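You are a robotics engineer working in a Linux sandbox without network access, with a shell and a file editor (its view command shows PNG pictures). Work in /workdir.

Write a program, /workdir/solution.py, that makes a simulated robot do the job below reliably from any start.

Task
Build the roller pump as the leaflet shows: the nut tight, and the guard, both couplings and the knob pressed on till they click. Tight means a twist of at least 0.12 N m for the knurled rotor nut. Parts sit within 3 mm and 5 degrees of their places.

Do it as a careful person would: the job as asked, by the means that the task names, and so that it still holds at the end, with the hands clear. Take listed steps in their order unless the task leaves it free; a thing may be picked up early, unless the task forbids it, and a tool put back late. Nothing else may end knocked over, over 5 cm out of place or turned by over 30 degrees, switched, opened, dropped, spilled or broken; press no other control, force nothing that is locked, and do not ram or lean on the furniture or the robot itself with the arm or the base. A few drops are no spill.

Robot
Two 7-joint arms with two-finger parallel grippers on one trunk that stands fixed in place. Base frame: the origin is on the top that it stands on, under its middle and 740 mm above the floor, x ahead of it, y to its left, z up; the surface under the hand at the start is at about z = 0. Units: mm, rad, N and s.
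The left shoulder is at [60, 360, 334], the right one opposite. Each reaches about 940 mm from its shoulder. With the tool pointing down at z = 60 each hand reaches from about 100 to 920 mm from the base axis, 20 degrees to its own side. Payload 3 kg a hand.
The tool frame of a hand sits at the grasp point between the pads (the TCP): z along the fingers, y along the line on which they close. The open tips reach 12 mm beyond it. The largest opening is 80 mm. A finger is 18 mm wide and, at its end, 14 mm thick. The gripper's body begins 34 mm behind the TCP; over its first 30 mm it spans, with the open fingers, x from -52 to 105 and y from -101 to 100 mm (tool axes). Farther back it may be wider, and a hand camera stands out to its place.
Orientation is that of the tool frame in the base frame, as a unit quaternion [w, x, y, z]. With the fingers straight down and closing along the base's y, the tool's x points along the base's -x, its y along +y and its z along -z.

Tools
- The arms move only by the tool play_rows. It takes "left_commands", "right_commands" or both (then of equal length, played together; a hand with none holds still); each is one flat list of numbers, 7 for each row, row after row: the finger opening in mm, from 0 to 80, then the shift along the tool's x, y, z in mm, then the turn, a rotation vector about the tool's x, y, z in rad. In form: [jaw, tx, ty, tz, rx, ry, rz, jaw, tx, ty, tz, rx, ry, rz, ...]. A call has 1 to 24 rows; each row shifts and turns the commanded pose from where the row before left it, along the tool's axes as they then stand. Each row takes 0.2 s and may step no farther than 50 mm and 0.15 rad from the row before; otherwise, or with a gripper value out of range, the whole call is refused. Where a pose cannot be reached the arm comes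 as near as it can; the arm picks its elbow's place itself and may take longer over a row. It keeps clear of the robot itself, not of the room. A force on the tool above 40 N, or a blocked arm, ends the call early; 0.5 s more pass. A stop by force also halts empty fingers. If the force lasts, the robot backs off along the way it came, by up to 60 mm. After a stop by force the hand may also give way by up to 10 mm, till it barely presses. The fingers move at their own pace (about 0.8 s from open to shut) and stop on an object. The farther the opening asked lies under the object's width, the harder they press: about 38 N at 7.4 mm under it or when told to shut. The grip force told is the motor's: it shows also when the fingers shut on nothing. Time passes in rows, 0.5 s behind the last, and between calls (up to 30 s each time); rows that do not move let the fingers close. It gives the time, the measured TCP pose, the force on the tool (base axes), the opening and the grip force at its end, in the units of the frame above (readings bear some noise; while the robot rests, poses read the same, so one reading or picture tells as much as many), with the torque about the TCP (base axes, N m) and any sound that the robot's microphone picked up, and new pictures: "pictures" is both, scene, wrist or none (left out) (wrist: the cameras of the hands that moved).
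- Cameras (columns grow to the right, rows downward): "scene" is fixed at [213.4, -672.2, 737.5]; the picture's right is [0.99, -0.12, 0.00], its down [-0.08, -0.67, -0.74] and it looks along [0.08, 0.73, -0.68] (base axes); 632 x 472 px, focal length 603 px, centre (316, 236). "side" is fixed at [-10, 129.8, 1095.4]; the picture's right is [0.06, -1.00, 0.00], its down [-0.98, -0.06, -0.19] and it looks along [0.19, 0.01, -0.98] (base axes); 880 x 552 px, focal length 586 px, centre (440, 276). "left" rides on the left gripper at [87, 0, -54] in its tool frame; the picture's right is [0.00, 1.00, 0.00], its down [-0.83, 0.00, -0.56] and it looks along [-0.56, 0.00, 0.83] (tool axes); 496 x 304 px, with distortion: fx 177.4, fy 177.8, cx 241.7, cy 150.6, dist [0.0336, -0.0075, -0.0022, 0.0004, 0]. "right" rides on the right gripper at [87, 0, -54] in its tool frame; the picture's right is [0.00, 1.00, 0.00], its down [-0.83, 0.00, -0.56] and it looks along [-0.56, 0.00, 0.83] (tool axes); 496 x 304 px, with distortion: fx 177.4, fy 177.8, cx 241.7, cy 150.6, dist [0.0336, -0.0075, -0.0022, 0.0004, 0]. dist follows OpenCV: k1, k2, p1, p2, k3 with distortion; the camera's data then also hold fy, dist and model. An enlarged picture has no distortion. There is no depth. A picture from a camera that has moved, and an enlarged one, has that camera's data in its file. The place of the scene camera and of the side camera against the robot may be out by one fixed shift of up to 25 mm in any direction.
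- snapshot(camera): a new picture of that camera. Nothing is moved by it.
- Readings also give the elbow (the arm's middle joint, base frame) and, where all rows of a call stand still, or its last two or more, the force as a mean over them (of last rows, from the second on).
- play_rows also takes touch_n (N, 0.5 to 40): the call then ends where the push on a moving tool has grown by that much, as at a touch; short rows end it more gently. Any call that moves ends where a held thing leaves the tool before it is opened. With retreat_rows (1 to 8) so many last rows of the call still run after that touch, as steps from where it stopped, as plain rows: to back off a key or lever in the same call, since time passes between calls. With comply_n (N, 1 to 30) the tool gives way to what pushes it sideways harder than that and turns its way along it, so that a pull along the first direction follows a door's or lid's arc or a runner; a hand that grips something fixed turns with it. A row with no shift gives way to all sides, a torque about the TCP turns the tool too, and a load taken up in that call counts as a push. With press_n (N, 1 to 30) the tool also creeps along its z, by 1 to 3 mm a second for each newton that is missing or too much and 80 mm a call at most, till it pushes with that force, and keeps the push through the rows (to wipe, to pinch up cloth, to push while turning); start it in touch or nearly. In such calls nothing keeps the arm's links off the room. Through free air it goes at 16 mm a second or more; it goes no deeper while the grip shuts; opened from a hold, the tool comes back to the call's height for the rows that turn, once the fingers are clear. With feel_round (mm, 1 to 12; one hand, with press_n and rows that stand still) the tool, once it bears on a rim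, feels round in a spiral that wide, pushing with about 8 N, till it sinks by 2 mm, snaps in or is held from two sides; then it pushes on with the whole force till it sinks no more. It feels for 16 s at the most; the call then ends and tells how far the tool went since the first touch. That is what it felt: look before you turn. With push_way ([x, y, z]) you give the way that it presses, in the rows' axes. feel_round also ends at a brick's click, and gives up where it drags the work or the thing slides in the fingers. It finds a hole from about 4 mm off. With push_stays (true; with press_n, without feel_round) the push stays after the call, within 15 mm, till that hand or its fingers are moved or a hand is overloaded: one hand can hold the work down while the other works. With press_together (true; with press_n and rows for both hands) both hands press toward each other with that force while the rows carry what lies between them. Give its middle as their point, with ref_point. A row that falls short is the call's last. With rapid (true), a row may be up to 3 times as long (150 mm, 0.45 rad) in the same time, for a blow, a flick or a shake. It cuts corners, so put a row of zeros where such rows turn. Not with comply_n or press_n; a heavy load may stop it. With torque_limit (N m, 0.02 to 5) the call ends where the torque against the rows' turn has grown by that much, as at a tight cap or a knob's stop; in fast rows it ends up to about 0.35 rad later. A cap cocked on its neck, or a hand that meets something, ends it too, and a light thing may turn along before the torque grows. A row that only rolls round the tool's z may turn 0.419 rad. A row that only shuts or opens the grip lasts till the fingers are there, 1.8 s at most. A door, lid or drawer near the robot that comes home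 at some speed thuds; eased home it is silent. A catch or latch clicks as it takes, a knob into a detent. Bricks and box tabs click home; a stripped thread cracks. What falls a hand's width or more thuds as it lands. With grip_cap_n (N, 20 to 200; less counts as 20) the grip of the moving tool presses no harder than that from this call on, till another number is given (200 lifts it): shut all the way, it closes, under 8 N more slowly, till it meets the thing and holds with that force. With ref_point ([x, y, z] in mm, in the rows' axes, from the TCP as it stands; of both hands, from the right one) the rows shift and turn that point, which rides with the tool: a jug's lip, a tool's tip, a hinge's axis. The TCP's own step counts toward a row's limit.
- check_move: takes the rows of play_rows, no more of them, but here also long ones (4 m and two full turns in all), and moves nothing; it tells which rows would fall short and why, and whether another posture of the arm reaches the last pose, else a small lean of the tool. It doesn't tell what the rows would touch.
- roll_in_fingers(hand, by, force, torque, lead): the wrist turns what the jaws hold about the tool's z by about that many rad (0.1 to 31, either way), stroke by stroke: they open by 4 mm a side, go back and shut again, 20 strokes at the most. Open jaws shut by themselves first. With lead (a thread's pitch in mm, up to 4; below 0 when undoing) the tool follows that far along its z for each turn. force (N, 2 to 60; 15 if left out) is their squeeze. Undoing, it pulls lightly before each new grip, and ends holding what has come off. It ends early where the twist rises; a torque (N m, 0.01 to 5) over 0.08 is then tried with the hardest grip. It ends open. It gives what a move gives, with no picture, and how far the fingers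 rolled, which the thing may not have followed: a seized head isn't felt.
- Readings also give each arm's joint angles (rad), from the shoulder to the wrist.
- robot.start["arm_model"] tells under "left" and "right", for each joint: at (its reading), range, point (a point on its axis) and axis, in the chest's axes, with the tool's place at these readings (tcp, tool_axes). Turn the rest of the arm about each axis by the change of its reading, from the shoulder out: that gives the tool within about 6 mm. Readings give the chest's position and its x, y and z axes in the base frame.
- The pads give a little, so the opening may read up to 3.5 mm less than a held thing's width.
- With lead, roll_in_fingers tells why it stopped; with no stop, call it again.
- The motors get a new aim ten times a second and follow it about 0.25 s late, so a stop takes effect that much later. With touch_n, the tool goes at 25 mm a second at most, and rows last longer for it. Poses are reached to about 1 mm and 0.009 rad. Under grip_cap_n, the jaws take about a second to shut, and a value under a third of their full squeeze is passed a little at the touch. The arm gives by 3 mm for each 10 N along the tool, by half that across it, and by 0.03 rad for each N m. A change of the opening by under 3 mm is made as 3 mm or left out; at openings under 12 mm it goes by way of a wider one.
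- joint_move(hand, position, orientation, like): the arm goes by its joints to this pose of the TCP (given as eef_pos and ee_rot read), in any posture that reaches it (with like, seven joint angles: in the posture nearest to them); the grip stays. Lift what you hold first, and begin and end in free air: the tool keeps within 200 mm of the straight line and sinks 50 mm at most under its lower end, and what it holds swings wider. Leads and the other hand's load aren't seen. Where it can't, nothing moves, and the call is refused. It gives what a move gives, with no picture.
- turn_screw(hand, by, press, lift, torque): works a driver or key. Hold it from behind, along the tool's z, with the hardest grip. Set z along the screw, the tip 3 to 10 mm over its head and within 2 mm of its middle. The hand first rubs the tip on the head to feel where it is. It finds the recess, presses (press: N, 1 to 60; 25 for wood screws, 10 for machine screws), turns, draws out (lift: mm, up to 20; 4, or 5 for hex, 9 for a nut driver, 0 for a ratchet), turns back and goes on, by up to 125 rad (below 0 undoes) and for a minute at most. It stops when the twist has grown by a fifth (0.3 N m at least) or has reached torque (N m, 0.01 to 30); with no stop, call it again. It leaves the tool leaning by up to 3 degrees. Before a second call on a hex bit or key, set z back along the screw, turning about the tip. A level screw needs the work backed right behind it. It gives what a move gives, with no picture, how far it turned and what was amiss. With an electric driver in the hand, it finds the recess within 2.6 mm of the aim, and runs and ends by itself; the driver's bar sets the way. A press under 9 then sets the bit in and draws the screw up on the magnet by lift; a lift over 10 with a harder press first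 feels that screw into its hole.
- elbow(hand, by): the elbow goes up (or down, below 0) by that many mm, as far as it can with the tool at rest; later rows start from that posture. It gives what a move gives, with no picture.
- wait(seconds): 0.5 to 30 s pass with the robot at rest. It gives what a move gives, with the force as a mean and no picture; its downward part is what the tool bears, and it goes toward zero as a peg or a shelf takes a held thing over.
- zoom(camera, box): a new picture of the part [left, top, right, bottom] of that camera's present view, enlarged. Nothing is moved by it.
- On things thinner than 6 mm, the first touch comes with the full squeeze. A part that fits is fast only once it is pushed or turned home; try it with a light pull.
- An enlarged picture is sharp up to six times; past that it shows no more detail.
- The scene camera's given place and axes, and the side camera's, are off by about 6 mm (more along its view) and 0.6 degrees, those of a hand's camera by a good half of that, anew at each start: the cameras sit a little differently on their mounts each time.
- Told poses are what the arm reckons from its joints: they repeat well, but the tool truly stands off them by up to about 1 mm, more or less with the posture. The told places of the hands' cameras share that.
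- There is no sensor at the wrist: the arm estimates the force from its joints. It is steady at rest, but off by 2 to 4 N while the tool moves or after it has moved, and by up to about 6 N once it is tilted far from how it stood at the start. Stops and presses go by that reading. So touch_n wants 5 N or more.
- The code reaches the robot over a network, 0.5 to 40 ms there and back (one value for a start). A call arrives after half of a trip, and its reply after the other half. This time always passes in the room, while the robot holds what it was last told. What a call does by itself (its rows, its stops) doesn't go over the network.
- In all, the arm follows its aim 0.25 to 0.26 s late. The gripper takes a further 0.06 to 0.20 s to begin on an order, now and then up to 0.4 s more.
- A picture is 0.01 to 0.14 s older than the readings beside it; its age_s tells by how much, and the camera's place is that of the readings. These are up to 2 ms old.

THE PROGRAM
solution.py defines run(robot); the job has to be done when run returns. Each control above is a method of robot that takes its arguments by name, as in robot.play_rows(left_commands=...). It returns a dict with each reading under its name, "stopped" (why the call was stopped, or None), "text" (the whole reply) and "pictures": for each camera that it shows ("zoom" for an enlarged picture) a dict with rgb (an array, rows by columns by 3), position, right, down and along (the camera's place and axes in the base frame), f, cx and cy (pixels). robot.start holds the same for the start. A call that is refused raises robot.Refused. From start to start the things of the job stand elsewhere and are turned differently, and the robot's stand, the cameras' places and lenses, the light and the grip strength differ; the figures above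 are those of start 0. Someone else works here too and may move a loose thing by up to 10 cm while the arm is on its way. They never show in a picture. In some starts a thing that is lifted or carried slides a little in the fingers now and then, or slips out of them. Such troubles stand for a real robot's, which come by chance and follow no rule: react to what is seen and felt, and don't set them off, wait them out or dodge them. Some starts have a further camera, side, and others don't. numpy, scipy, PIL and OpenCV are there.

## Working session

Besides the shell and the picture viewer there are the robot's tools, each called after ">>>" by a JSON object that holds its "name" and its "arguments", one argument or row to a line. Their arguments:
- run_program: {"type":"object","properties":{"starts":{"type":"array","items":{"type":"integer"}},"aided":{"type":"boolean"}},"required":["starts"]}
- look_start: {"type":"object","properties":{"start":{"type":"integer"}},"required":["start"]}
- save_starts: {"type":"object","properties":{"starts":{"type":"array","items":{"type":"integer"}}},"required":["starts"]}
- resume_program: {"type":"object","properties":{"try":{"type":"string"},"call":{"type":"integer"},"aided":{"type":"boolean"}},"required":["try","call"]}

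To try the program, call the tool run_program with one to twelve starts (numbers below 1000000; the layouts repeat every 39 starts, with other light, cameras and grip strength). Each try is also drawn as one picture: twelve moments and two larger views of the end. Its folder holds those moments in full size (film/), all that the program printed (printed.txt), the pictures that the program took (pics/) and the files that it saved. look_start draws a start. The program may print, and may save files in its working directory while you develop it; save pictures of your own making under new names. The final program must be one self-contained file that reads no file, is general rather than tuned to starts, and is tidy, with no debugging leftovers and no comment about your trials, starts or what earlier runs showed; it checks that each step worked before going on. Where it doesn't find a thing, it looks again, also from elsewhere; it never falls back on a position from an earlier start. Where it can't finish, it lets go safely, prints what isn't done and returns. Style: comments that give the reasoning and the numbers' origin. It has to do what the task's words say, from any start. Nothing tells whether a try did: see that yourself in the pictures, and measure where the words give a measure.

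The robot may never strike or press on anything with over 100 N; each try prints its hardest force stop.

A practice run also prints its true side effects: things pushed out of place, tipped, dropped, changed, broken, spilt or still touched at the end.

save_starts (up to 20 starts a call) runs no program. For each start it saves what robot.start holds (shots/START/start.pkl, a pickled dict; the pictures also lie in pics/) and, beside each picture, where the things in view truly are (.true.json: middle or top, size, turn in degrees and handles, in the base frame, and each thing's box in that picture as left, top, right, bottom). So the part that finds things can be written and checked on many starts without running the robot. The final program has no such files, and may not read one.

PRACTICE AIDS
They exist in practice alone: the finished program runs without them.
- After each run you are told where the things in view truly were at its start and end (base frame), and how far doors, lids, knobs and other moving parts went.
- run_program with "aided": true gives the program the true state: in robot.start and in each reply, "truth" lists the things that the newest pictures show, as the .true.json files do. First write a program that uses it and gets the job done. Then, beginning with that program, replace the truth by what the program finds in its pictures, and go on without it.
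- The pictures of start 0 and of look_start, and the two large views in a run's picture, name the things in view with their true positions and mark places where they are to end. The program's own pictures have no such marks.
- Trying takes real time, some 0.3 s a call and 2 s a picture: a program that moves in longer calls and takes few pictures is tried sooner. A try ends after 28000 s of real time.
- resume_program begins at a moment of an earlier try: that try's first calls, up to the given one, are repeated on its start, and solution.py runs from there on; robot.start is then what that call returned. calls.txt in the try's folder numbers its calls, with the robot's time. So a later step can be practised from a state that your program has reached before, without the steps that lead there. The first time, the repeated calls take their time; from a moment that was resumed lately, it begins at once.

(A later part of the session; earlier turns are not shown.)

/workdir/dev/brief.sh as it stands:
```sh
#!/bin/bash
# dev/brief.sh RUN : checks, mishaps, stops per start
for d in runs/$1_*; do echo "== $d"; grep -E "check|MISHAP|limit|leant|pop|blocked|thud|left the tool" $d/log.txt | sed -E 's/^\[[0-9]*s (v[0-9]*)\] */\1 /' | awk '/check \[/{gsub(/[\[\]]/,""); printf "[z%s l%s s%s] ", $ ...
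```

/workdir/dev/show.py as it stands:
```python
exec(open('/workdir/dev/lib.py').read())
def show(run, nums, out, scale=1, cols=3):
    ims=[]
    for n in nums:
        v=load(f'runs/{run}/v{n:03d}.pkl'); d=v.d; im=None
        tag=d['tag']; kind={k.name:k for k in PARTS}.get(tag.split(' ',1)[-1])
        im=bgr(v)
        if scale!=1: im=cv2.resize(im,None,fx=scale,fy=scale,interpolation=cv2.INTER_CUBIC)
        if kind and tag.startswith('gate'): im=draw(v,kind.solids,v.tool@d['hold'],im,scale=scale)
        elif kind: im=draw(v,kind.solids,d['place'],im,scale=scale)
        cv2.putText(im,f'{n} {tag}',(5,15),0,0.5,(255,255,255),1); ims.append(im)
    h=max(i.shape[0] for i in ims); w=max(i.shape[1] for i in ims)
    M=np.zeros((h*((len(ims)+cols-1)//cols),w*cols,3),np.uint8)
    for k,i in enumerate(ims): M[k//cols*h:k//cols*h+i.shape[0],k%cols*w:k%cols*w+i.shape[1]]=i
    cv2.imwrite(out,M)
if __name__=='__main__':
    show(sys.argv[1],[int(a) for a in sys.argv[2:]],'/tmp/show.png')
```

>>> {"name": "run_program", "arguments": {
  "starts": [70,71,72,73,75,41,43,44,85,54,58,62]
}}

```text
start 70: the program ran to its end; ended at 998 s after 641 calls; force stops 0; side effects: none; picture: runs/050_start70/film.png
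truly, at the start (base frame, mm): pump rotor middle [347.0, 272.0, 16.0], turned 151.0 degrees; nylon roller middle [306.0, -225.0, 9.0], turned 54.0 degrees; nylon roller middle [276.0, 221.0, 9.0], turned 75.0 degrees; nylon roller middle [153.0, 238.0, 9.0], turned 24.0 degrees; nylon roller middle [436.0, 190.0, 9.0], turned -81.0 degrees; rotor plate middle [475.0, 307.0, 4.0], turned -44.0 degrees; hose cassette middle [414.0, 4.0, 25.0], turned 65.0 degrees; knurled rotor nut middle [328.0, 175.0, 7.0], turned 132.0 degrees; rotor guard middle [494.0, -303.0, 12.0], turned 73.0 degrees; inlet coupling middle [446.0, 117.0, 9.0], turned -65.0 degrees; outlet coupling middle [122.0, -44.0, 9.0], turned -5.0 degrees; speed knob middle [247.0, -235.0, 9.0], turned -54.0 degrees; pump leaflet middle [611.0, 41.0, 133.0], turned -88.0 degrees; thumb nut middle [360.0, 505.0, 9.0], turned 90.0 degrees; reading knob middle [435.0, 590.0, 9.0], turned 90.0 degrees; thumb nut middle [360.0, 570.0, 9.0], turned 90.0 degrees
truly, at the end (base frame, mm): pump rotor middle [275.0, 22.0, 64.0], turned 91.0 degrees; nylon roller middle [292.0, 39.0, 65.0], turned 40.0 degrees; nylon roller middle [292.0, 5.0, 65.0], turned 106.0 degrees; nylon roller middle [259.0, 5.0, 65.0], turned 157.0 degrees; nylon roller middle [258.0, 38.0, 65.0], turned -96.0 degrees; rotor plate middle [276.0, 21.0, 78.0], turned -90.0 degrees; hose cassette middle [275.0, 8.0, 71.0], turned -90.0 degrees; knurled rotor nut middle [275.0, 22.0, 90.0], turned 148.0 degrees; rotor guard middle [275.0, 21.0, 93.0], turned 118.0 degrees; inlet coupling middle [259.0, -40.0, 101.0], turned -142.0 degrees; outlet coupling middle [290.0, -40.0, 102.0], turned -29.0 degrees; speed knob middle [239.0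, -72.0, 57.0], turned -24.0 degrees; pond sample flask middle [190.0, -755.0, 9.0], turned -86.0 degrees; meter chassis middle [275.0, 800.0, 32.0], turned -90.0 degrees; filtered sample flask middle [290.0, -755.0, 9.0], turned -95.0 degrees; white sample box inner wall middle [240.0, -882.0, 2.0], turned to -0.0 degrees (shut 90.0, open 0.0)
truly, parts that move: white sample box inner wall turns from 90 (shut) to 0 (open) degrees: -0 at the start, -0 to -0 on the way, -0 at the end; white sample box left front ear turns from 90 (shut) to 0 (open) degrees: -0 at the start, -0 to -0 on the way, -0 at the end
Trying again: the outlet coupling or something near it was in the hand's way.

start 71: the program ran to its end; ended at 902 s after 594 calls; force stops 0; side effects: none; picture: runs/050_start71/film.png
truly, at the start (base frame, mm): pump rotor middle [332.0, 124.0, 16.0], turned -84.0 degrees; nylon roller middle [128.0, 126.0, 9.0], turned -155.0 degrees; nylon roller middle [150.0, -89.0, 9.0], turned -91.0 degrees; nylon roller middle [228.0, 151.0, 9.0], turned -80.0 degrees; nylon roller middle [464.0, 265.0, 9.0], turned -159.0 degrees; rotor plate middle [250.0, 213.0, 4.0], turned 79.0 degrees; hose cassette middle [439.0, 0.0, 25.0], turned 65.0 degrees; knurled rotor nut middle [388.0, 221.0, 7.0], turned -172.0 degrees; rotor guard middle [272.0, -326.0, 12.0], turned 127.0 degrees; inlet coupling middle [469.0, -178.0, 9.0], turned 109.0 degrees; outlet coupling middle [344.0, 46.0, 9.0], turned -86.0 degrees; speed knob middle [187.0, -207.0, 9.0], turned -132.0 degrees; pump leaflet middle [619.0, -50.0, 133.0], turned -90.0 degrees; thumb nut middle [360.0, 455.0, 9.0], turned 90.0 degrees
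truly, at the end (base frame, mm): pump rotor middle [275.0, -27.0, 64.0], turned -180.0 degrees; nylon roller middle [292.0, -11.0, 65.0], turned -35.0 degrees; nylon roller middle [258.0, -11.0, 65.0], turned -121.0 degrees; nylon roller middle [292.0, -44.0, 65.0], turned -50.0 degrees; nylon roller middle [258.0, -44.0, 65.0], turned 3.0 degrees; rotor plate middle [275.0, -27.0, 78.0], turned 180.0 degrees; hose cassette middle [275.0, -41.0, 71.0], turned -90.0 degrees; knurled rotor nut middle [275.0, -28.0, 90.0], turned -155.0 degrees; rotor guard middle [275.0, -28.0, 93.0], turned 158.0 degrees; inlet coupling middle [260.0, -89.0, 101.0], turned -162.0 degrees; outlet coupling middle [291.0, -89.0, 102.0], turned -18.0 degrees; speed knob middle [239.0, -122.0, 57.0], turned -117.0 degrees; pond sample flask middle [190.0, -805.0, 9.0], turned -86.0 degrees; meter chassis middle [275.0, 750.0, 32.0], turned -90.0 degrees; filtered sample flask middle [290.0, -805.0, 9.0], turned -95.0 degrees; meter cover middle [405.0, 750.0, 23.0], turned -90.0 degrees

start 72: the program ran to its end; ended at 1007 s after 628 calls; force stops 1, the hardest at 40 N; side effects: none; picture: runs/050_start72/film.png
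truly, at the start (base frame, mm): pump rotor middle [343.0, 287.0, 16.0], turned 14.0 degrees; nylon roller middle [238.0, 260.0, 9.0], turned 161.0 degrees; nylon roller middle [196.0, 344.0, 9.0], turned -49.0 degrees; nylon roller middle [320.0, 175.0, 9.0], turned -77.0 degrees; nylon roller middle [302.0, 418.0, 9.0], turned 92.0 degrees; rotor plate middle [500.0, 360.0, 4.0], turned 98.0 degrees; hose cassette middle [428.0, 48.0, 25.0], turned -87.0 degrees; knurled rotor nut middle [412.0, 219.0, 7.0], turned 57.0 degrees; rotor guard middle [405.0, -157.0, 12.0], turned -99.0 degrees; inlet coupling middle [513.0, -276.0, 9.0], turned 156.0 degrees; outlet coupling middle [260.0, -114.0, 9.0], turned -18.0 degrees; speed knob middle [354.0, -271.0, 9.0], turned -123.0 degrees; pump leaflet middle [617.0, 31.0, 133.0], turned -88.0 degrees; thumb nut middle [360.0, 555.0, 9.0], turned 90.0 degrees; reading knob middle [435.0, 640.0, 9.0], turned 90.0 degrees; display module middle [275.0, 585.0, 7.0], turned -90.0 degrees
truly, at the end (base frame, mm): pump rotor middle [275.0, 72.0, 64.0], turned -90.0 degrees; nylon roller middle [292.0, 89.0, 65.0], turned -79.0 degrees; nylon roller middle [292.0, 55.0, 65.0], turned -62.0 degrees; nylon roller middle [259.0, 89.0, 65.0], turned 3.0 degrees; nylon roller middle [259.0, 56.0, 65.0], turned 164.0 degrees; rotor plate middle [276.0, 72.0, 78.0], turned 90.0 degrees; hose cassette middle [275.0, 59.0, 71.0], turned -90.0 degrees; knurled rotor nut middle [275.0, 72.0, 90.0], turned 12.0 degrees; rotor guard middle [275.0, 72.0, 93.0], turned -99.0 degrees; inlet coupling middle [260.0, 11.0, 101.0], turned 34.0 degrees; outlet coupling middle [291.0, 11.0, 102.0], turned -42.0 degrees; speed knob middle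 [239.0, -22.0, 57.0], turned -107.0 degrees; pond sample flask middle [190.0, -705.0, 9.0], turned -86.0 degrees; filtered sample flask middle [290.0, -705.0, 9.0], turned -95.0 degrees; main board middle [275.0, 675.0, 25.0], turned -90.0 degrees; white sample box inner wall middle [240.0, -832.0, 2.0], turned to -0.0 degrees (shut 90.0, open 0.0)
truly, parts that move: white sample box inner wall turns from 90 (shut) to 0 (open) degrees: -0 at the start, -0 to -0 on the way, -0 at the end; white sample box front wall turns from 90 (shut) to 0 (open) degrees: -0 at the start, -0 to -0 on the way, -0 at the end
Trying again: the roller was not between the fingers.

start 73: the program ran to its end; ended at 1026 s after 630 calls; force stops 0; side effects: none; picture: runs/050_start73/film.png
truly, at the start (base frame, mm): pump rotor middle [459.0, 340.0, 16.0], turned -88.0 degrees; nylon roller middle [392.0, -226.0, 9.0], turned -4.0 degrees; nylon roller middle [213.0, 274.0, 9.0], turned 16.0 degrees; nylon roller middle [117.0, -22.0, 9.0], turned 77.0 degrees; nylon roller middle [424.0, 61.0, 9.0], turned -158.0 degrees; rotor plate middle [321.0, 153.0, 4.0], turned -53.0 degrees; hose cassette middle [430.0, -43.0, 25.0], turned -88.0 degrees; knurled rotor nut middle [272.0, 319.0, 7.0], turned -113.0 degrees; rotor guard middle [376.0, -381.0, 12.0], turned -131.0 degrees; inlet coupling middle [259.0, -277.0, 9.0], turned -172.0 degrees; outlet coupling middle [351.0, -72.0, 9.0], turned 166.0 degrees; speed knob middle [292.0, -232.0, 9.0], turned -159.0 degrees; pump leaflet middle [612.0, -39.0, 133.0], turned -91.0 degrees
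truly, at the end (base frame, mm): pump rotor middle [275.0, -27.0, 64.0], turned -90.0 degrees; nylon roller middle [258.0, -44.0, 65.0], turned -32.0 degrees; nylon roller middle [292.0, -11.0, 65.0], turned -44.0 degrees; nylon roller middle [292.0, -44.0, 65.0], turned 106.0 degrees; nylon roller middle [258.0, -11.0, 65.0], turned -36.0 degrees; rotor plate middle [275.0, -27.0, 78.0], turned 180.0 degrees; hose cassette middle [275.0, -41.0, 71.0], turned -90.0 degrees; knurled rotor nut middle [275.0, -28.0, 90.0], turned -143.0 degrees; rotor guard middle [275.0, -28.0, 93.0], turned -70.0 degrees; inlet coupling middle [260.0, -89.0, 101.0], turned -177.0 degrees; outlet coupling middle [291.0, -89.0, 101.0], turned 12.0 degrees; speed knob middle [239.0, -122.0, 57.0], turned -129.0 degrees; pond sample flask middle [190.0, -805.0, 9.0], turned -86.0 degrees; meter chassis middle [275.0, 750.0, 32.0], turned -90.0 degrees; filtered sample flask middle [290.0, -805.0, 9.0], turned -95.0 degrees; meter cover middle [405.0, 750.0, 23.0], turned -90.0 degrees
truly, parts that move: white sample box right front ear turns from 90 (shut) to 0 (open) degrees: -0 at the start, -0 to -0 on the way, -0 at the end
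Trying again: the roller was not between the fingers.

start 75: the program ran to its end; ended at 769 s after 485 calls; force stops 0; side effects: none; picture: runs/050_start75/film.png
truly, at the start (base frame, mm): pump rotor middle [289.0, 256.0, 16.0], turned 164.0 degrees; nylon roller middle [92.0, 145.0, 9.0], turned -110.0 degrees; nylon roller middle [149.0, 71.0, 9.0], turned -44.0 degrees; nylon roller middle [385.0, -153.0, 9.0], turned -30.0 degrees; nylon roller middle [474.0, -135.0, 9.0], turned -164.0 degrees; rotor plate middle [152.0, -98.0, 4.0], turned 49.0 degrees; hose cassette middle [388.0, 107.0, 25.0], turned 58.0 degrees; knurled rotor nut middle [465.0, 241.0, 7.0], turned -50.0 degrees; rotor guard middle [264.0, -268.0, 12.0], turned 4.0 degrees; inlet coupling middle [400.0, -209.0, 9.0], turned 84.0 degrees; outlet coupling middle [206.0, -166.0, 9.0], turned -74.0 degrees; speed knob middle [474.0, -245.0, 9.0], turned -95.0 degrees; pump leaflet middle [624.0, -129.0, 133.0], turned -91.0 degrees; thumb nut middle [360.0, 455.0, 9.0], turned 90.0 degrees; reading knob middle [435.0, 540.0, 9.0], turned 90.0 degrees; thumb nut middle [360.0, 520.0, 9.0], turned 90.0 degrees
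truly, at the end (base frame, mm): pump rotor middle [275.0, -28.0, 64.0], turned -89.0 degrees; nylon roller middle [292.0, -11.0, 65.0], turned 11.0 degrees; nylon roller middle [292.0, -45.0, 65.0], turned -106.0 degrees; nylon roller middle [258.0, -12.0, 65.0], turned 179.0 degrees; nylon roller middle [259.0, -45.0, 65.0], turned -103.0 degrees; rotor plate middle [275.0, -29.0, 78.0], turned 90.0 degrees; hose cassette middle [275.0, -42.0, 71.0], turned -90.0 degrees; knurled rotor nut middle [275.0, -28.0, 90.0], turned -94.0 degrees; rotor guard middle [275.0, -29.0, 93.0], turned 2.0 degrees; inlet coupling middle [260.0, -90.0, 102.0], turned -149.0 degrees; outlet coupling middle [291.0, -90.0, 101.0], turned -74.0 degrees; speed knob middle [239.0, -122.0, 57.0], turned -169.0 degrees; pond sample flask middle [190.0, -805.0, 9.0], turned -86.0 degrees; meter chassis middle [275.0, 750.0, 32.0], turned -90.0 degrees; filtered sample flask middle [290.0, -805.0, 9.0], turned -95.0 degrees; meter cover middle [405.0, 750.0, 23.0], turned -90.0 degrees
truly, parts that move: white sample box inner wall turns from 90 (shut) to 0 (open) degrees: -0 at the start, -0 to -0 on the way, -0 at the end

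start 41: the program ran to its end; ended at 1073 s after 696 calls; force stops 0; side effects: none; picture: runs/050_start41/film.png
truly, at the start (base frame, mm): pump rotor middle [492.0, 146.0, 16.0], turned 94.0 degrees; nylon roller middle [446.0, 66.0, 9.0], turned 122.0 degrees; nylon roller middle [354.0, 48.0, 9.0], turned -59.0 degrees; nylon roller middle [242.0, 61.0, 9.0], turned 34.0 degrees; nylon roller middle [398.0, 265.0, 9.0], turned -4.0 degrees; rotor plate middle [180.0, -54.0, 4.0], turned -65.0 degrees; hose cassette middle [392.0, -76.0, 25.0], turned 46.0 degrees; knurled rotor nut middle [54.0, -105.0, 7.0], turned -86.0 degrees; rotor guard middle [359.0, -339.0, 12.0], turned 1.0 degrees; inlet coupling middle [202.0, -272.0, 9.0], turned 154.0 degrees; outlet coupling middle [503.0, -507.0, 9.0], turned 100.0 degrees; speed knob middle [327.0, -468.0, 9.0], turned 173.0 degrees; pump leaflet middle [617.0, -179.0, 133.0], turned -88.0 degrees; thumb nut middle [360.0, 355.0, 9.0], turned 90.0 degrees
truly, at the end (base frame, mm): pump rotor middle [275.0, -128.0, 64.0], turned 90.0 degrees; nylon roller middle [258.0, -144.0, 65.0], turned 63.0 degrees; nylon roller middle [258.0, -111.0, 65.0], turned 14.0 degrees; nylon roller middle [291.0, -144.0, 65.0], turned -71.0 degrees; nylon roller middle [292.0, -111.0, 65.0], turned -108.0 degrees; rotor plate middle [274.0, -128.0, 78.0], turned -180.0 degrees; hose cassette middle [275.0, -142.0, 71.0], turned -90.0 degrees; knurled rotor nut middle [275.0, -128.0, 90.0], turned 33.0 degrees; rotor guard middle [275.0, -129.0, 93.0], turned -14.0 degrees; inlet coupling middle [260.0, -190.0, 101.0], turned 57.0 degrees; outlet coupling middle [291.0, -190.0, 101.0], turned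 -44.0 degrees; speed knob middle [239.0, -222.0, 57.0], turned 37.0 degrees; pond sample flask middle [190.0, -905.0, 9.0], turned -86.0 degrees; filtered sample flask middle [290.0, -905.0, 9.0], turned -95.0 degrees
truly, parts that move: white sample box inner wall turns from 90 (shut) to 0 (open) degrees: -0 at the start, -0 to -0 on the way, -0 at the end

start 43: the program ran to its end; ended at 920 s after 598 calls; force stops 0; side effects: none; picture: runs/050_start43/film.png
truly, at the start (base frame, mm): pump rotor middle [328.0, 338.0, 16.0], turned -13.0 degrees; nylon roller middle [262.0, -116.0, 9.0], turned 23.0 degrees; nylon roller middle [146.0, 272.0, 9.0], turned 43.0 degrees; nylon roller middle [348.0, -176.0, 9.0], turned 28.0 degrees; nylon roller middle [498.0, 296.0, 9.0], turned 157.0 degrees; rotor plate middle [341.0, 223.0, 4.0], turned 97.0 degrees; hose cassette middle [71.0, 144.0, 25.0], turned -49.0 degrees; knurled rotor nut middle [423.0, 135.0, 7.0], turned 169.0 degrees; rotor guard middle [123.0, -170.0, 12.0], turned 85.0 degrees; inlet coupling middle [455.0, -26.0, 9.0], turned -112.0 degrees; outlet coupling middle [123.0, -18.0, 9.0], turned 59.0 degrees; speed knob middle [310.0, -130.0, 9.0], turned -2.0 degrees; pump leaflet middle [598.0, -74.0, 133.0], turned -92.0 degrees; thumb nut middle [360.0, 555.0, 9.0], turned 90.0 degrees; reading knob middle [435.0, 640.0, 9.0], turned 90.0 degrees; thumb nut middle [360.0, 620.0, 9.0], turned 90.0 degrees
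truly, at the end (base frame, mm): pump rotor middle [275.0, 72.0, 64.0], turned 89.0 degrees; nylon roller middle [292.0, 55.0, 65.0], turned -68.0 degrees; nylon roller middle [259.0, 89.0, 65.0], turned 88.0 degrees; nylon roller middle [258.0, 56.0, 65.0], turned -1.0 degrees; nylon roller middle [293.0, 89.0, 65.0], turned 54.0 degrees; rotor plate middle [275.0, 73.0, 78.0], turned 91.0 degrees; hose cassette middle [275.0, 58.0, 71.0], turned -90.0 degrees; knurled rotor nut middle [275.0, 72.0, 90.0], turned -172.0 degrees; rotor guard middle [275.0, 71.0, 93.0], turned 116.0 degrees; inlet coupling middle [260.0, 10.0, 102.0], turned -123.0 degrees; outlet coupling middle [291.0, 10.0, 101.0], turned -42.0 degrees; speed knob middle [239.0, -22.0, 57.0], turned 14.0 degrees; pond sample flask middle [190.0, -705.0, 9.0], turned -86.0 degrees; filtered sample flask middle [290.0, -705.0, 9.0], turned -95.0 degrees; white sample box inner wall middle [240.0, -832.0, 2.0], turned to -0.0 degrees (shut 90.0, open 0.0); main board middle [275.0, 675.0, 25.0], turned -90.0 degrees
truly, parts that move: white sample box inner wall turns from 90 (shut) to 0 (open) degrees: -0 at the start, -0 to -0 on the way, -0 at the end

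start 44: the program ran to its end; ended at 1075 s after 704 calls; force stops 0; side effects: none; picture: runs/050_start44/film.png
truly, at the start (base frame, mm): pump rotor middle [208.0, 169.0, 16.0], turned 174.0 degrees; nylon roller middle [97.0, 21.0, 9.0], turned -40.0 degrees; nylon roller middle [488.0, 132.0, 9.0], turned -82.0 degrees; nylon roller middle [247.0, 13.0, 9.0], turned 175.0 degrees; nylon roller middle [296.0, 35.0, 9.0], turned -141.0 degrees; rotor plate middle [396.0, 110.0, 4.0], turned -164.0 degrees; hose cassette middle [432.0, -21.0, 25.0], turned 107.0 degrees; knurled rotor nut middle [186.0, -28.0, 7.0], turned -128.0 degrees; rotor guard middle [270.0, -345.0, 12.0], turned 107.0 degrees; inlet coupling middle [398.0, -207.0, 9.0], turned -171.0 degrees; outlet coupling middle [175.0, -362.0, 9.0], turned -121.0 degrees; speed knob middle [465.0, -372.0, 9.0], turned 149.0 degrees; pump leaflet middle [624.0, -142.0, 133.0], turned -90.0 degrees
truly, at the end (base frame, mm): pump rotor middle [275.0, -128.0, 64.0], turned -90.0 degrees; nylon roller middle [292.0, -112.0, 65.0], turned 174.0 degrees; nylon roller middle [259.0, -112.0, 65.0], turned -111.0 degrees; nylon roller middle [292.0, -145.0, 65.0], turned 131.0 degrees; rotor plate middle [276.0, -128.0, 78.0], turned -180.0 degrees; hose cassette middle [275.0, -142.0, 71.0], turned -90.0 degrees; knurled rotor nut middle [275.0, -128.0, 90.0], turned -128.0 degrees; rotor guard middle [275.0, -129.0, 93.0], turned 136.0 degrees; inlet coupling middle [259.0, -190.0, 101.0], turned -161.0 degrees; outlet coupling middle [290.0, -190.0, 102.0], turned -43.0 degrees; speed knob middle [239.0, -222.0, 57.0], turned -47.0 degrees; measuring vial middle [275.0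, 905.0, 31.0], turned -90.0 degrees; optics block middle [286.0, 820.0, 10.0], turned -90.0 degrees; meter chassis middle [275.0, 650.0, 32.0], turned -90.0 degrees; pond sample flask middle [190.0, -905.0, 9.0], turned -86.0 degrees; filtered sample flask middle [290.0, -905.0, 9.0], turned -95.0 degrees

start 85: the program ran to its end; ended at 874 s after 567 calls; force stops 0; side effects: none; picture: runs/050_start85/film.png
truly, at the start (base frame, mm): pump rotor middle [117.0, -49.0, 16.0], turned 98.0 degrees; nylon roller middle [384.0, 52.0, 9.0], turned -139.0 degrees; nylon roller middle [380.0, 159.0, 9.0], turned 152.0 degrees; nylon roller middle [127.0, 23.0, 9.0], turned 88.0 degrees; nylon roller middle [367.0, -16.0, 9.0], turned 141.0 degrees; rotor plate middle [163.0, 166.0, 4.0], turned -127.0 degrees; hose cassette middle [407.0, -155.0, 25.0], turned -15.0 degrees; knurled rotor nut middle [228.0, 229.0, 7.0], turned -177.0 degrees; rotor guard middle [227.0, -233.0, 12.0], turned -95.0 degrees; inlet coupling middle [461.0, 95.0, 9.0], turned -31.0 degrees; outlet coupling middle [320.0, 126.0, 9.0], turned 50.0 degrees; speed knob middle [338.0, -280.0, 9.0], turned -118.0 degrees; pump leaflet middle [619.0, -50.0, 133.0], turned -90.0 degrees; thumb nut middle [360.0, 455.0, 9.0], turned 90.0 degrees
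truly, at the end (base frame, mm): pump rotor middle [275.0, -28.0, 64.0], turned -178.0 degrees; nylon roller middle [291.0, -11.0, 65.0], turned 12.0 degrees; nylon roller middle [259.0, -45.0, 65.0], turned 49.0 degrees; nylon roller middle [292.0, -44.0, 65.0], turned 29.0 degrees; nylon roller middle [258.0, -12.0, 65.0], turned -99.0 degrees; rotor plate middle [275.0, -28.0, 78.0], turned -180.0 degrees; hose cassette middle [275.0, -42.0, 71.0], turned -90.0 degrees; knurled rotor nut middle [275.0, -28.0, 90.0], turned 119.0 degrees; rotor guard middle [275.0, -29.0, 93.0], turned -94.0 degrees; inlet coupling middle [260.0, -90.0, 101.0], turned 180.0 degrees; outlet coupling middle [291.0, -90.0, 102.0], turned -30.0 degrees; speed knob middle [239.0, -122.0, 57.0], turned -104.0 degrees; pond sample flask middle [190.0, -805.0, 9.0], turned -86.0 degrees; meter chassis middle [275.0, 750.0, 32.0], turned -90.0 degrees; filtered sample flask middle [290.0, -805.0, 9.0], turned -95.0 degrees; meter cover middle [405.0, 750.0, 23.0], turned -90.0 degrees
truly, parts that move: white sample box inner wall turns from 90 (shut) to 0 (open) degrees: -0 at the start, -0 to -0 on the way, -0 at the end
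Trying again: the roller slipped out of the fingers.
Trying again: the inlet coupling is not where it was seen.

start 54: the program ran to its end; ended at 1041 s after 661 calls; force stops 1, the hardest at 50 N; side effects: none; picture: runs/050_start54/film.png
truly, at the start (base frame, mm): pump rotor middle [300.0, 117.0, 16.0], turned 140.0 degrees; nylon roller middle [355.0, 237.0, 9.0], turned 93.0 degrees; nylon roller middle [421.0, 161.0, 9.0], turned -67.0 degrees; nylon roller middle [354.0, 40.0, 9.0], turned 39.0 degrees; nylon roller middle [245.0, 393.0, 9.0], turned -9.0 degrees; rotor plate middle [152.0, 240.0, 4.0], turned -9.0 degrees; hose cassette middle [380.0, -57.0, 25.0], turned -96.0 degrees; knurled rotor nut middle [226.0, 149.0, 7.0], turned 72.0 degrees; rotor guard middle [289.0, -368.0, 12.0], turned -52.0 degrees; inlet coupling middle [232.0, -198.0, 9.0], turned -178.0 degrees; outlet coupling middle [107.0, 2.0, 9.0], turned 121.0 degrees; speed knob middle [68.0, -205.0, 9.0], turned -161.0 degrees; pump leaflet middle [569.0, -50.0, 133.0], turned -90.0 degrees
truly, at the end (base frame, mm): pump rotor middle [225.0, -28.0, 64.0], turned 0.0 degrees; nylon roller middle [242.0, -44.0, 65.0], turned 122.0 degrees; nylon roller middle [209.0, -11.0, 65.0], turned -81.0 degrees; nylon roller middle [242.0, -11.0, 65.0], turned -174.0 degrees; nylon roller middle [208.0, -45.0, 65.0], turned -158.0 degrees; rotor plate middle [226.0, -28.0, 78.0], turned 90.0 degrees; hose cassette middle [226.0, -42.0, 71.0], turned -90.0 degrees; knurled rotor nut middle [225.0, -28.0, 90.0], turned 42.0 degrees; rotor guard middle [226.0, -29.0, 93.0], turned -52.0 degrees; inlet coupling middle [210.0, -90.0, 102.0], turned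 -151.0 degrees; outlet coupling middle [241.0, -90.0, 102.0], turned -19.0 degrees; speed knob middle [189.0, -122.0, 57.0], turned -161.0 degrees; filtered sample flask middle [240.0, -805.0, 9.0], turned -95.0 degrees; meter cover middle [355.0, 750.0, 23.0], turned -90.0 degrees; pond sample flask middle [140.0, -805.0, 9.0], turned -86.0 degrees; white sample box inner wall middle [190.0, -932.0, 2.0], turned to -0.0 degrees (shut 90.0, open 0.0)
truly, parts that move: white sample box inner wall turns from 90 (shut) to 0 (open) degrees: -0 at the start, -0 to -0 on the way, -0 at the end; white sample box wall top turns from 90 (shut) to 0 (open) degrees: -0 at the start, -0 to -0 on the way, -0 at the end
Trying again: the rotor slipped out of the fingers.
Trying again: the plate slipped out of the fingers.

start 58: the program ran to its end; ended at 3081 s after 1733 calls; force stops 0; side effects: none; picture: runs/050_start58/film.png
truly, at the start (base frame, mm): pump rotor middle [128.0, -143.0, 16.0], turned -116.0 degrees; nylon roller middle [26.0, 207.0, 9.0], turned -101.0 degrees; nylon roller middle [338.0, 68.0, 9.0], turned -117.0 degrees; nylon roller middle [336.0, 159.0, 9.0], turned 50.0 degrees; nylon roller middle [244.0, 158.0, 9.0], turned 35.0 degrees; rotor plate middle [192.0, 282.0, 4.0], turned 8.0 degrees; hose cassette middle [362.0, -36.0, 25.0], turned 147.0 degrees; knurled rotor nut middle [314.0, 270.0, 7.0], turned -4.0 degrees; rotor guard middle [481.0, -220.0, 12.0], turned -64.0 degrees; inlet coupling middle [406.0, 91.0, 9.0], turned 75.0 degrees; outlet coupling middle [321.0, -166.0, 9.0], turned -118.0 degrees; speed knob middle [243.0, -257.0, 9.0], turned 133.0 degrees; pump leaflet middle [557.0, 132.0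, 133.0], turned -92.0 degrees; thumb nut middle [310.0, 505.0, 9.0], turned 90.0 degrees; reading knob middle [385.0, 590.0, 9.0], turned 90.0 degrees; thumb nut middle [310.0, 570.0, 9.0], turned 90.0 degrees
truly, at the end (base frame, mm): pump rotor middle [225.0, 22.0, 64.0], turned -90.0 degrees; nylon roller middle [260.0, 101.0, 9.0], turned -76.0 degrees; nylon roller middle [208.0, 6.0, 65.0], turned 77.0 degrees; nylon roller middle [208.0, 39.0, 65.0], turned 112.0 degrees; nylon roller middle [241.0, 6.0, 65.0], turned 62.0 degrees; rotor plate middle [192.0, 282.0, 4.0], turned 8.0 degrees; hose cassette middle [355.0, -65.0, 25.0], turned 147.0 degrees; knurled rotor nut middle [314.0, 270.0, 7.0], turned -4.0 degrees; rotor guard middle [481.0, -220.0, 12.0], turned -64.0 degrees; inlet coupling middle [406.0, 91.0, 9.0], turned 75.0 degrees; outlet coupling middle [321.0, -166.0, 9.0], turned -118.0 degrees; speed knob middle [243.0, -257.0, 9.0], turned 133.0 degrees; filtered sample flask middle [240.0, -755.0, 9.0], turned -95.0 degrees; meter chassis middle [225.0, 800.0, 32.0], turned -90.0 degrees; pond sample flask middle [140.0, -755.0, 9.0], turned -86.0 degrees; meter cover middle [355.0, 800.0, 23.0], turned -90.0 degrees
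Trying again: the roller slipped out of the fingers.
Trying again: the roller or something near it was in the hand's way.
Trying again: the roller or something near it was in the hand's way.
Trying again: the roller is where no hand can get at it.
Trying again: the roller is not where it was seen.
Trying again: the roller is not where it was seen.
Trying again: the roller is not where it was seen.
Trying again: the roller is not where it was seen.
Trying again: the roller could not be reached.
Trying again: the roller is not where it was seen.
Trying again: the roller is not where it was seen.
Trying again: the roller is not where it was seen.
Trying again: the roller is where no hand can get at it.
Trying again: the roller is not where it was seen.
Trying again: the roller is not where it was seen.
Trying again: the roller is not where it was seen.
Trying again: the roller is not where it was seen.
Trying again: the roller is where no hand can get at it.
Trying again: the roller is not where it was seen.
Trying again: the roller is where no hand can get at it.
Trying again: the roller is not where it was seen.
Trying again: the roller is not where it was seen.
Trying again: the roller is not where it was seen.
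Trying again: the roller is not where it was seen.
Trying again: the roller is where no hand can get at it.
Trying again: the roller is where no hand can get at it.
Stopped, since the roller could not be fitted. Not fitted: roller, plate, nut, cassette, guard, knob, outlet coupling, inlet coupling.

start 62: the program ran to its end; ended at 1072 s after 695 calls; force stops 0; side effects: none; picture: runs/050_start62/film.png
truly, at the start (base frame, mm): pump rotor middle [540.0, 224.0, 16.0], turned 24.0 degrees; nylon roller middle [94.0, 200.0, 9.0], turned -159.0 degrees; nylon roller middle [422.0, 246.0, 9.0], turned 7.0 degrees; nylon roller middle [356.0, -148.0, 9.0], turned -77.0 degrees; nylon roller middle [268.0, 249.0, 9.0], turned 12.0 degrees; rotor plate middle [335.0, 118.0, 4.0], turned 123.0 degrees; hose cassette middle [143.0, 91.0, 25.0], turned 149.0 degrees; knurled rotor nut middle [508.0, 290.0, 7.0], turned 71.0 degrees; rotor guard middle [210.0, -314.0, 12.0], turned -89.0 degrees; inlet coupling middle [456.0, 144.0, 9.0], turned -57.0 degrees; outlet coupling middle [245.0, -149.0, 9.0], turned -180.0 degrees; speed knob middle [391.0, -214.0, 9.0], turned 59.0 degrees; pump leaflet middle [604.0, -133.0, 133.0], turned -92.0 degrees; thumb nut middle [360.0, 455.0, 9.0], turned 90.0 degrees; reading knob middle [435.0, 540.0, 9.0], turned 90.0 degrees; thumb nut middle [360.0, 520.0, 9.0], turned 90.0 degrees
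truly, at the end (base frame, mm): pump rotor middle [275.0, -28.0, 64.0], turned -90.0 degrees; nylon roller middle [259.0, -11.0, 65.0], turned 66.0 degrees; nylon roller middle [292.0, -44.0, 65.0], turned 37.0 degrees; nylon roller middle [292.0, -11.0, 65.0], turned 29.0 degrees; nylon roller middle [258.0, -44.0, 65.0], turned -49.0 degrees; rotor plate middle [276.0, -27.0, 78.0], turned -1.0 degrees; hose cassette middle [275.0, -40.0, 71.0], turned -90.0 degrees; knurled rotor nut middle [275.0, -28.0, 90.0], turned 26.0 degrees; rotor guard middle [275.0, -27.0, 93.0], turned -30.0 degrees; inlet coupling middle [260.0, -87.0, 102.0], turned -64.0 degrees; outlet coupling middle [291.0, -88.0, 101.0], turned -34.0 degrees; speed knob middle [239.0, -122.0, 57.0], turned 75.0 degrees; pond sample flask middle [190.0, -805.0, 9.0], turned -86.0 degrees; meter chassis middle [275.0, 750.0, 32.0], turned -90.0 degrees; filtered sample flask middle [290.0, -805.0, 9.0], turned -95.0 degrees; meter cover middle [405.0, 750.0, 23.0], turned -90.0 degrees
Trying again: the rotor was not between the fingers.
Trying again: the inlet coupling could not be carried to its place.
```

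```bash
cd /workdir
dev/brief.sh 050 | grep -v "is not where\|no hand" | cut -c1-260
```

```text
== runs/050_start41
[z-0.18 l0.05 s0.74] [z1.08 l0.05 s0.84] [z0.58 l0.05 s0.86] [z0.39 l0.05 s0.71] [z0.57 l0.05 s0.84] [z0.1 l0.05 s0.99] [z0.21 l0.05 s0.76] [z-0.09 l0.05 s0.82] [z0.69 l0.71 s0.86] [z-0.67 l0.31 s0.90] [z0.72 l0.20 s0.86] [z0.93 l0.17 s0.76] 
== runs/050_start43
[z-0.03 l0.02 s0.81] [z1.04 l0.02 s0.85] [z0.64 l0.04 s0.68] [z1.16 l0.04 s0.82] [z0.46 l0.04 s0.71] [z0.22 l0.02 s0.99] [z-0.4 l0.02 s0.66] [z0.62 l0.02 s0.86] [z0.67 l0.51 s0.85] [z-0.14 l0.53 s0.85] [z-0.17 l0.64 s0.84] [z-0.57 l0.37 s0.71] 
== runs/050_start44
[z-0.4 l0.06 s0.87] [z1.04 l0.04 s0.81] [z0.17 l0.04 s0.81] [z0.46 l0.04 s0.79] [z0.5 l0.04 s0.84] [z-0.75 l0.04 s0.98] [z-0.01 l0.04 s0.67] [z-0.67 l0.04 s0.83] [z0.25 l0.20 s0.91] [z-0.09 l0.18 s0.83] [z-0.25 l0.31 s0.86] [z0.49 l0.76 s0.66] 
== runs/050_start54

v24 #89 play_rows [300.1, 115.5, 81.8] head pan, tilt: [0.079, 1.148] | stop 3 (right hand): the held thing left the tool

v24 MISHAP the rotor slipped out of the fingers
[z0.56 l0.03 s0.82] [z0.47 l0.03 s0.91] [z0.3 l0.03 s0.87] [z0.55 l0.03 s0.91] [z0.04 l0.03 s0.86] 
v62 #287 joint_move [381.7, -231.2, 319.2] head pan, tilt: [0.079, 1.148] | heard: thud | stopped (right hand): the held thing left the tool

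v62 MISHAP the plate slipped out of the fingers
[z-0.21 l0.03 s0.99] 
v82 #372 roll_in_fingers [225.5, -28.7, 108.4] head pan, tilt: [0.079, 1.148] | stopped: the force on the tool passed its limit at 50 N (the readings are from after the s
[z0.42 l0.03 s0.85] [z-0.01 l0.06 s0.84] [z-0.07 l0.13 s0.90] [z-0.09 l0.23 s0.88] [z0.79 l0.57 s0.89] [z1.43 l1.20 s0.81] 
== runs/050_start58
[z-0.47 l0.02 s0.72] [z0.11 l0.02 s0.81] [z0.54 l0.02 s0.81] 
v40 #191 play_rows [278.9, 73.6, 130.3] heard: thud | stop 19 (right hand): the held thing left the tool

v40 MISHAP the roller slipped out of the fingers
[z0.46 l0.02 s0.89] 
v56 MISHAP the roller or something near it was in the hand's way

v67 MISHAP the roller or something near it was in the hand's way






v161 MISHAP the roller could not be reached


















== runs/050_start62

v24 MISHAP the rotor was not between the fingers
[z0.3 l0.02 s0.85] [z0.22 l0.02 s0.89] [z-0.14 l0.02 s0.74] [z1.01 l0.02 s0.84] [z0.11 l0.02 s0.78] [z-0.13 l0.02 s0.99] [z-0.43 l0.02 s0.64] [z-0.18 l0.02 s0.80] [z-0.03 l0.10 s0.85] [z-0.11 l0.30 s0.85] [z-0.16 l0.20 s0.77] 
v118 MISHAP the inlet coupling could not be carried to its place
[z1.01 l1.11 s0.75] 
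== runs/050_start70
[z0.06 l0.04 s0.80] [z1.3 l0.01 s0.74] [z0.37 l0.01 s0.67] [z0.52 l0.01 s0.71] [z0.37 l0.04 s0.90] [z1.15 l0.01 s0.36] 
v69 check again 0.97
[z0.06 l0.04 s0.70] [z0.69 l0.04 s0.87] [z0.97 l0.47 s0.79] [z0.47 l0.48 s0.79] 
v91 MISHAP the outlet coupling or something near it was in the hand's way
[z-0.18 l0.54 s0.76] [z-3.62 l0.59 s0.34] 
v126 check again 0.33

== runs/050_start71
[z-0.12 l0.03 s0.85] [z0.5 l0.03 s0.88] [z0.81 l0.03 s0.76] [z0.71 l0.02 s0.84] [z0.11 l0.02 s0.68] [z-0.76 l0.03 s0.99] [z0.19 l0.03 s0.77] [z0.19 l0.03 s0.62] [z1.25 l0.85 s0.90] [z-0.13 l0.26 s0.86] [z0.08 l0.72 s0.81] [z0.35 l0.10 s0.79] 
== runs/050_start72
[z-0. l0.05 s0.85] [z0.66 l0.07 s0.71] [z0.24 l0.05 s0.81] [z-0.18 l0.05 s0.79] 
v57 MISHAP the roller was not between the fingers
[z0.43 l0.07 s0.79] [z0.1 l0.07 s0.96] [z-0. l0.07 s0.69] [z-0.22 l0.07 s0.82] 
v93 #419 play_rows [275.8, 70.9, 102.2] heard: snap | stop 4 (left hand): the force on the tool passed its limit at 40 N (the readings are from after the stop)
[z0.6 l0.32 s0.90] [z-0.44 l0.22 s0.86] [z0.64 l0.76 s0.85] [z-0.61 l0.95 s0.17] 
v136 check again 0.56

== runs/050_start73
[z0.35 l0.05 s0.64] 
v30 MISHAP the roller was not between the fingers
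[z0.08 l0.02 s0.80] [z0.79 l0.02 s0.87] [z0.54 l0.02 s0.84] [z-0.08 l0.02 s0.90] [z-0.21 l0.02 s0.99] [z-0.29 l0.02 s0.81] [z-0.74 l0.02 s0.92] [z0.78 l0.47 s0.86] [z-0.29 l0.36 s0.88] [z-0.32 l0.49 s0.74] [z0.93 l0.11 s0.86] 
== runs/050_start75
[z-0.28 l0.05 s0.86] [z0.98 l0.05 s0.83] [z0.17 l0.05 s0.86] [z0.32 l0.05 s0.79] [z0.36 l0.05 s0.83] [z-0.4 l0.02 s0.98] [z-0.45 l0.02 s0.69] [z0.18 l0.02 s0.73] [z0.15 l0.09 s0.94] [z-0.27 l0.45 s0.82] [z-0.29 l0.04 s0.75] [z0.7 l0.07 s0.79] 
== runs/050_start85
[z-0.13 l0.02 s0.68] [z0.96 l0.02 s0.78] [z0.22 l0.02 s0.68] 
v40 #170 joint_move [164.2, 14.8, 83.7] stopped (left hand): the held thing left the tool

v40 MISHAP the roller slipped out of the fingers
[z0.55 l0.02 s0.92] [z0.51 l0.02 s0.83] [z-0.33 l0.02 s0.98] [z0.76 l0.02 s0.69] [z-0.27 l0.02 s0.75] [z0.31 l0.43 s0.87] [z-0.43 l0.66 s0.90] [z-0.08 l0.28 s0.73] 
[z0.6 l0.20 s0.81] 
```

```bash
cd /workdir && grep -n -m1 "slipped" runs/050_start58/log.txt; awk '/slipped/{c++} c' runs/050_start58/log.txt | grep -v -E "swing|  go |hop off" | cut -c1-260 | head -48; grep -B12 -m1 "slipped" runs/050_start58/log.txt | cut -c1-220
```

```text
92:[541s v40]   MISHAP the roller slipped out of the fingers
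[541s v40]   MISHAP the roller slipped out of the fingers
[546s v40] roller
[600s v50] loose kno243,-255:1.00 nut314,271:1.00 gua481,-219:0.94 pla192,283:0.92 out321,-165L:0.89 cas367,-70:0.88 rol245,160:0.87 inl406,93L:0.85 rol260,102:0.78 rol231,526:0.55 nut386,594U:0.41 rol219,637:0.41 kno230,-103L:0.40
[601s v50]   plan right 2.98 2.98 [244.85 160.21   9.  ] [241.41   5.25  55.45] 20 0.00 0.00
[626s v51]   hover [-0.61 -1.84  0.  ] 0.82
[631s v52]   down [-0.05  0.11 -0.26] [0.8, 0.78] [ 0.16 -0.33 -0.1 ]
[632s v52]   gripped 18.70 [ 0.46  0.8   0.71  2.1  -0.96  0.61  0.03]
[646s v53]   measure 42.10 held [ 0.1  -0.05 -0.07] 0.04 0.79
[647s v53]   host [ 0.15  0.4  -0.02] 0.01 -0.81 0.87
[652s v54]   measure 30.70 held [ 0.14  0.01 -0.05] 0.03 0.80
[652s v54]   host [-0.15  0.02 -0.  ] -0.17 -0.98 0.76
[659s v54]     #237 play_rows [242.1, 5.9, 92.9] stop 5 (right hand): touch
[659s v54]   passed 24.70 [ 0.88 -0.31 22.23] [ 0.8 -0.6  0.9]
[663s v54]     push 91.90 91.90 [ 1.3  -0.87  1.04]
[666s v54]     push 91.00 90.90 [ 1.19 -0.77  1.17]
[671s v54]     push 89.70 89.90 [ 1.01 -0.58  1.45]
[675s v54]     push 88.60 88.90 [ 0.88 -0.33  1.71]
[679s v54]     push 87.70 87.90 [ 0.51 -0.03  1.88]
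[682s v54]     push 86.50 86.90 [0.53 0.01 1.94]
[690s v54]     #245 play_rows [241.2, 6.0, 71.2] stop 8 (right hand): touch
[703s v54]   pressed [0.28 0.29 0.43] [ 0.6 -2.1  6.4]
[712s v55]   host [-0.55 -0.12  0.04] 1.43 0.45 0.72
[713s v55]   check [ 0.11 -0.16  0.46] 0.02 0.89 True
[713s v55] roller
[713s v55]   plan none 0
[713s v55]   plan none 0
[714s v55]   plan right 9.64 10.13 [260.37 101.88   9.  ] [ 420.   -320.     -0.05] 20 3.45 0.45
[729s v56]   hover [-0.38 -0.46  0.  ] 0.82
[731s v56]     #261 play_rows [261.8, 109.2, 53.0] stop 2 (right hand): touch
[731s v56]   MISHAP the roller or something near it was in the hand's way
[734s v56] roller
[789s v66] loose kno243,-255:1.00 nut314,271:1.00 pla192,283:0.92 gua481,-219:0.91 cas367,-71:0.87 out321,-165L:0.86 inl406,93L:0.85 rol260,102:0.78 rol231,526:0.57 rol385,589:0.50 rol217,619L:0.48 kno222,542:0.46 nut229,640U:0.43 kno3,-64L:0.43 kno231,-103L:0
[789s v66]   plan none 0
[789s v66]   plan none 0
[791s v66]   plan right 13.67 14.15 [260.34 101.88   9.  ] [ 420.   -320.     -0.05] 20 3.45 0.45
[811s v67]   hover [-0.12 -0.11  0.  ] 0.84
[813s v67]     #294 play_rows [262.5, 108.9, 37.0] stop 6 (right hand): touch
[813s v67]   MISHAP the roller or something near it was in the hand's way
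[815s v67] roller
[876s v77] loose kno243,-255:1.00 nut314,271:1.00 pla192,283:0.92 gua481,-219:0.91 cas367,-70:0.87 out322,-165L:0.86 inl406,93L:0.83 rol260,102:0.82 rol385,589:0.50 kno222,541:0.50 nut230,528:0.48 nut7,-66L:0.42 kno228,105L:0.41 nut230,639U:0.41 kno229,-102L:0
[876s v77]   plan none 0
[876s v77]   plan none 0
[877s v77]   plan none 0
[878s v77]   plan none 0
[878s v77]   MISHAP the roller is where no hand can get at it
[888s v77] roller
[931s v87] loose kno243,-256:1.00 nut314,271:1.00 pla192,283:0.92 gua481,-220:0.90 cas367,-71:0.87 inl406,93L:0.86 out322,-165L:0.86 rol260,102:0.79 rol231,527:0.58 rol385,589:0.52 kno216,646:0.44 kno230,-103L:0.41
[933s v87]   plan none 48
[509s v38]   check [0.22 0.09 0.54] 0.02 0.81 True
[509s v38] roller
[509s v38]   plan none 3
[510s v38]   plan none 0
[512s v38]   plan right 4.39 6.88 [ 25.22 207.66   9.  ] [ 420.   -320.     -0.05] 20 0.45 0.45
[513s v38]    go right [ 30.62 187.5   93.24] 2.35 ('swing', array([ 1.03,  0.5 ,  0.38,  2.28, -1.44, -0.03,  0.95]))
[513s v38]    swing right 84.21 54.33 2
[525s v39]   hover [ 0.03 -0.74  0.  ] 0.86
[530s v40]   down [ 0.    0.16 -0.11] [0.85, 0.84] [ 0.45 -0.62 -0.08]
[531s v40]   gripped 19.10 [ 1.15  0.74  0.29  2.02 -1.97 -0.02  1.47]
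[534s v40]    go right [ 421.39 -321.39   77.57] 0.14 rows
[541s v40]     #191 play_rows [278.9, 73.6, 130.3] heard: thud | stop 19 (right hand): the held thing left the tool
[541s v40]   MISHAP the roller slipped out of the fingers
```

```bash
cd /workdir && export OMP_NUM_THREADS=1 && awk '$1>=256 && $1<=263 || $1>=290 && $1<=296' runs/050_start58/trace.txt | cut -c1-200; python3 dev/show.py 050_start58 56 67; awk '/v87\]/{c++} c' runs/050_start58/log.txt | grep -E "plan|hover|MISHAP" | cut -c1-150 | head -24
```

```text
256 play l 2 [0. 0. 0.] [215.5, 760.0, 403.2] F [0.39, 0.78, 0.83] w 79.6 80.0 q [-1.2  -0.4  -0.    2.3  -0.    1.25  0.  ] 
258 play r 17 [ 46.21 -96.94  23.16] [267.2, 127.6, 93.5] F [-0.5, -1.1, -0.5] w 31.7 32.0 q [ 0.2   1.05  1.16  1.85 -0.9   1.48 -2.68] 
260 play r 2 [-0.49 -0.25 45.24] [261.7, 109.2, 53.3] F [-1.3, 0.2, 0.8] w 31.7 32.0 q [ 0.19  1.08  1.11  1.92 -0.95  1.4  -2.66] 
261 play r 6 [ 9.67  0.36 21.52] [261.8, 109.2, 53.0] F [-1.0, 0.4, -1.0] w 31.7 32.0 q [ 0.19  1.08  1.1   1.92 -0.95  1.4  -2.67] stop 2 (right hand): touch
262 play r 6 [-26.06  -0.26 -54.04] [261.8, 108.1, 112.9] F [-1.3, -0.3, -3.7] w 31.7 32.0 q [ 0.13  0.98  1.2   1.94 -0.86  1.47 -2.69] 
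263 play r 6 [-46.44  -0.46 -96.29] [261.7, 108.4, 219.6] F [-0.6, -1.1, -1.9] w 31.7 32.0 q [ 0.05  0.86  1.38  1.9  -0.73  1.62 -2.73] 
290 play r 24 [-256.03   31.79  185.39] [341.7, 34.8, 182.3] F [-0.1, -1.3, 0.4] w 31.7 32.0 q [ 0.15  0.14  0.78  2.34 -0.03  0.83 -2.27] 
291 play r 10 [  18.3  -116.68   76.72] [268.1, 127.8, 92.8] F [-1.4, -0.2, -0.5] w 31.7 32.0 q [ 0.47  0.73  0.79  1.89 -0.56  1.26 -2.89] 
293 play r 2 [-0.12 -0.09 45.06] [262.7, 109.4, 52.4] F [-1.0, -0.3, -0.2] w 31.7 32.0 q [ 0.47  0.77  0.76  1.95 -0.61  1.17 -2.86] 
294 play r 6 [ 9.23 -0.43 20.73] [262.5, 108.9, 37.0] F [-0.7, 0.3, -2.1] w 31.7 32.0 q [ 0.48  0.8   0.74  1.94 -0.63  1.15 -2.85] stop 6 (right hand): touch
295 play r 6 [-26.02   0.11 -54.06] [262.0, 108.2, 97.3] F [-0.7, -0.3, -2.7] w 31.7 32.0 q [ 0.42  0.68  0.82  1.97 -0.55  1.23 -2.88] 
296 play r 7 [ -53.26    0.22 -110.67] [262.1, 108.9, 220.2] F [-1.3, -0.8, -1.7] w 31.7 32.0 q [ 0.3   0.46  0.97  1.94 -0.38  1.42 -2.98] 
[933s v87]   plan none 48
[933s v87]   plan none 0
[940s v87]   plan left 3.52 4.15 [230.84 526.86   9.  ] [400.   510.     0.54] 20 0.55 0.55
[962s v88]   hover [-0.66  1.32  0.  ] 0.19
[962s v88]   MISHAP the roller is not where it was seen
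[1002s v98]   plan left 3.98 4.21 [384.43 589.15   9.  ] [241.86  39.41  56.04] 20 0.00 0.00
[1026s v99]   hover [-1.27  1.26  0.  ] 0.25
[1026s v99]   MISHAP the roller is not where it was seen
[1135s v119]   plan right 2.20 4.09 [ 534.46 -304.29    9.89] [ 511.16 -342.3     2.62] 20 0.45 0.83
[1159s v120]   hover [ 6.37 -1.09  0.  ] 0.00
[1159s v120]   MISHAP the roller is not where it was seen
[1405s v150]   plan none 16
[1405s v150]   plan none 0
[1408s v150]   plan left 6.28 7.27 [230.46 543.74   9.  ] [400.   500.     0.54] 20 0.55 0.55
[1442s v151]   hover [-0.07 -1.84  0.  ] 0.16
[1442s v151]   MISHAP the roller is not where it was seen
[1487s v161]   plan none 12
[1493s v161]   plan left 12.80 17.69 [  6.09 -66.87   9.89] [383.06 188.46  10.43] 21.12 6.00 1.00
[1533s v161]   MISHAP the roller could not be reached
[1536s v161]   plan none 12
[1542s v161]   plan left 12.37 18.33 [  6.09 -66.87   9.89] [ 126.94 -218.46   10.43] 25.08 6.45 0.45
[1563s v162]   hover [-2.24 -3.46  0.  ] 0.04
[1563s v162]   MISHAP the roller is not where it was seen
[1616s v172]   plan none 0
```

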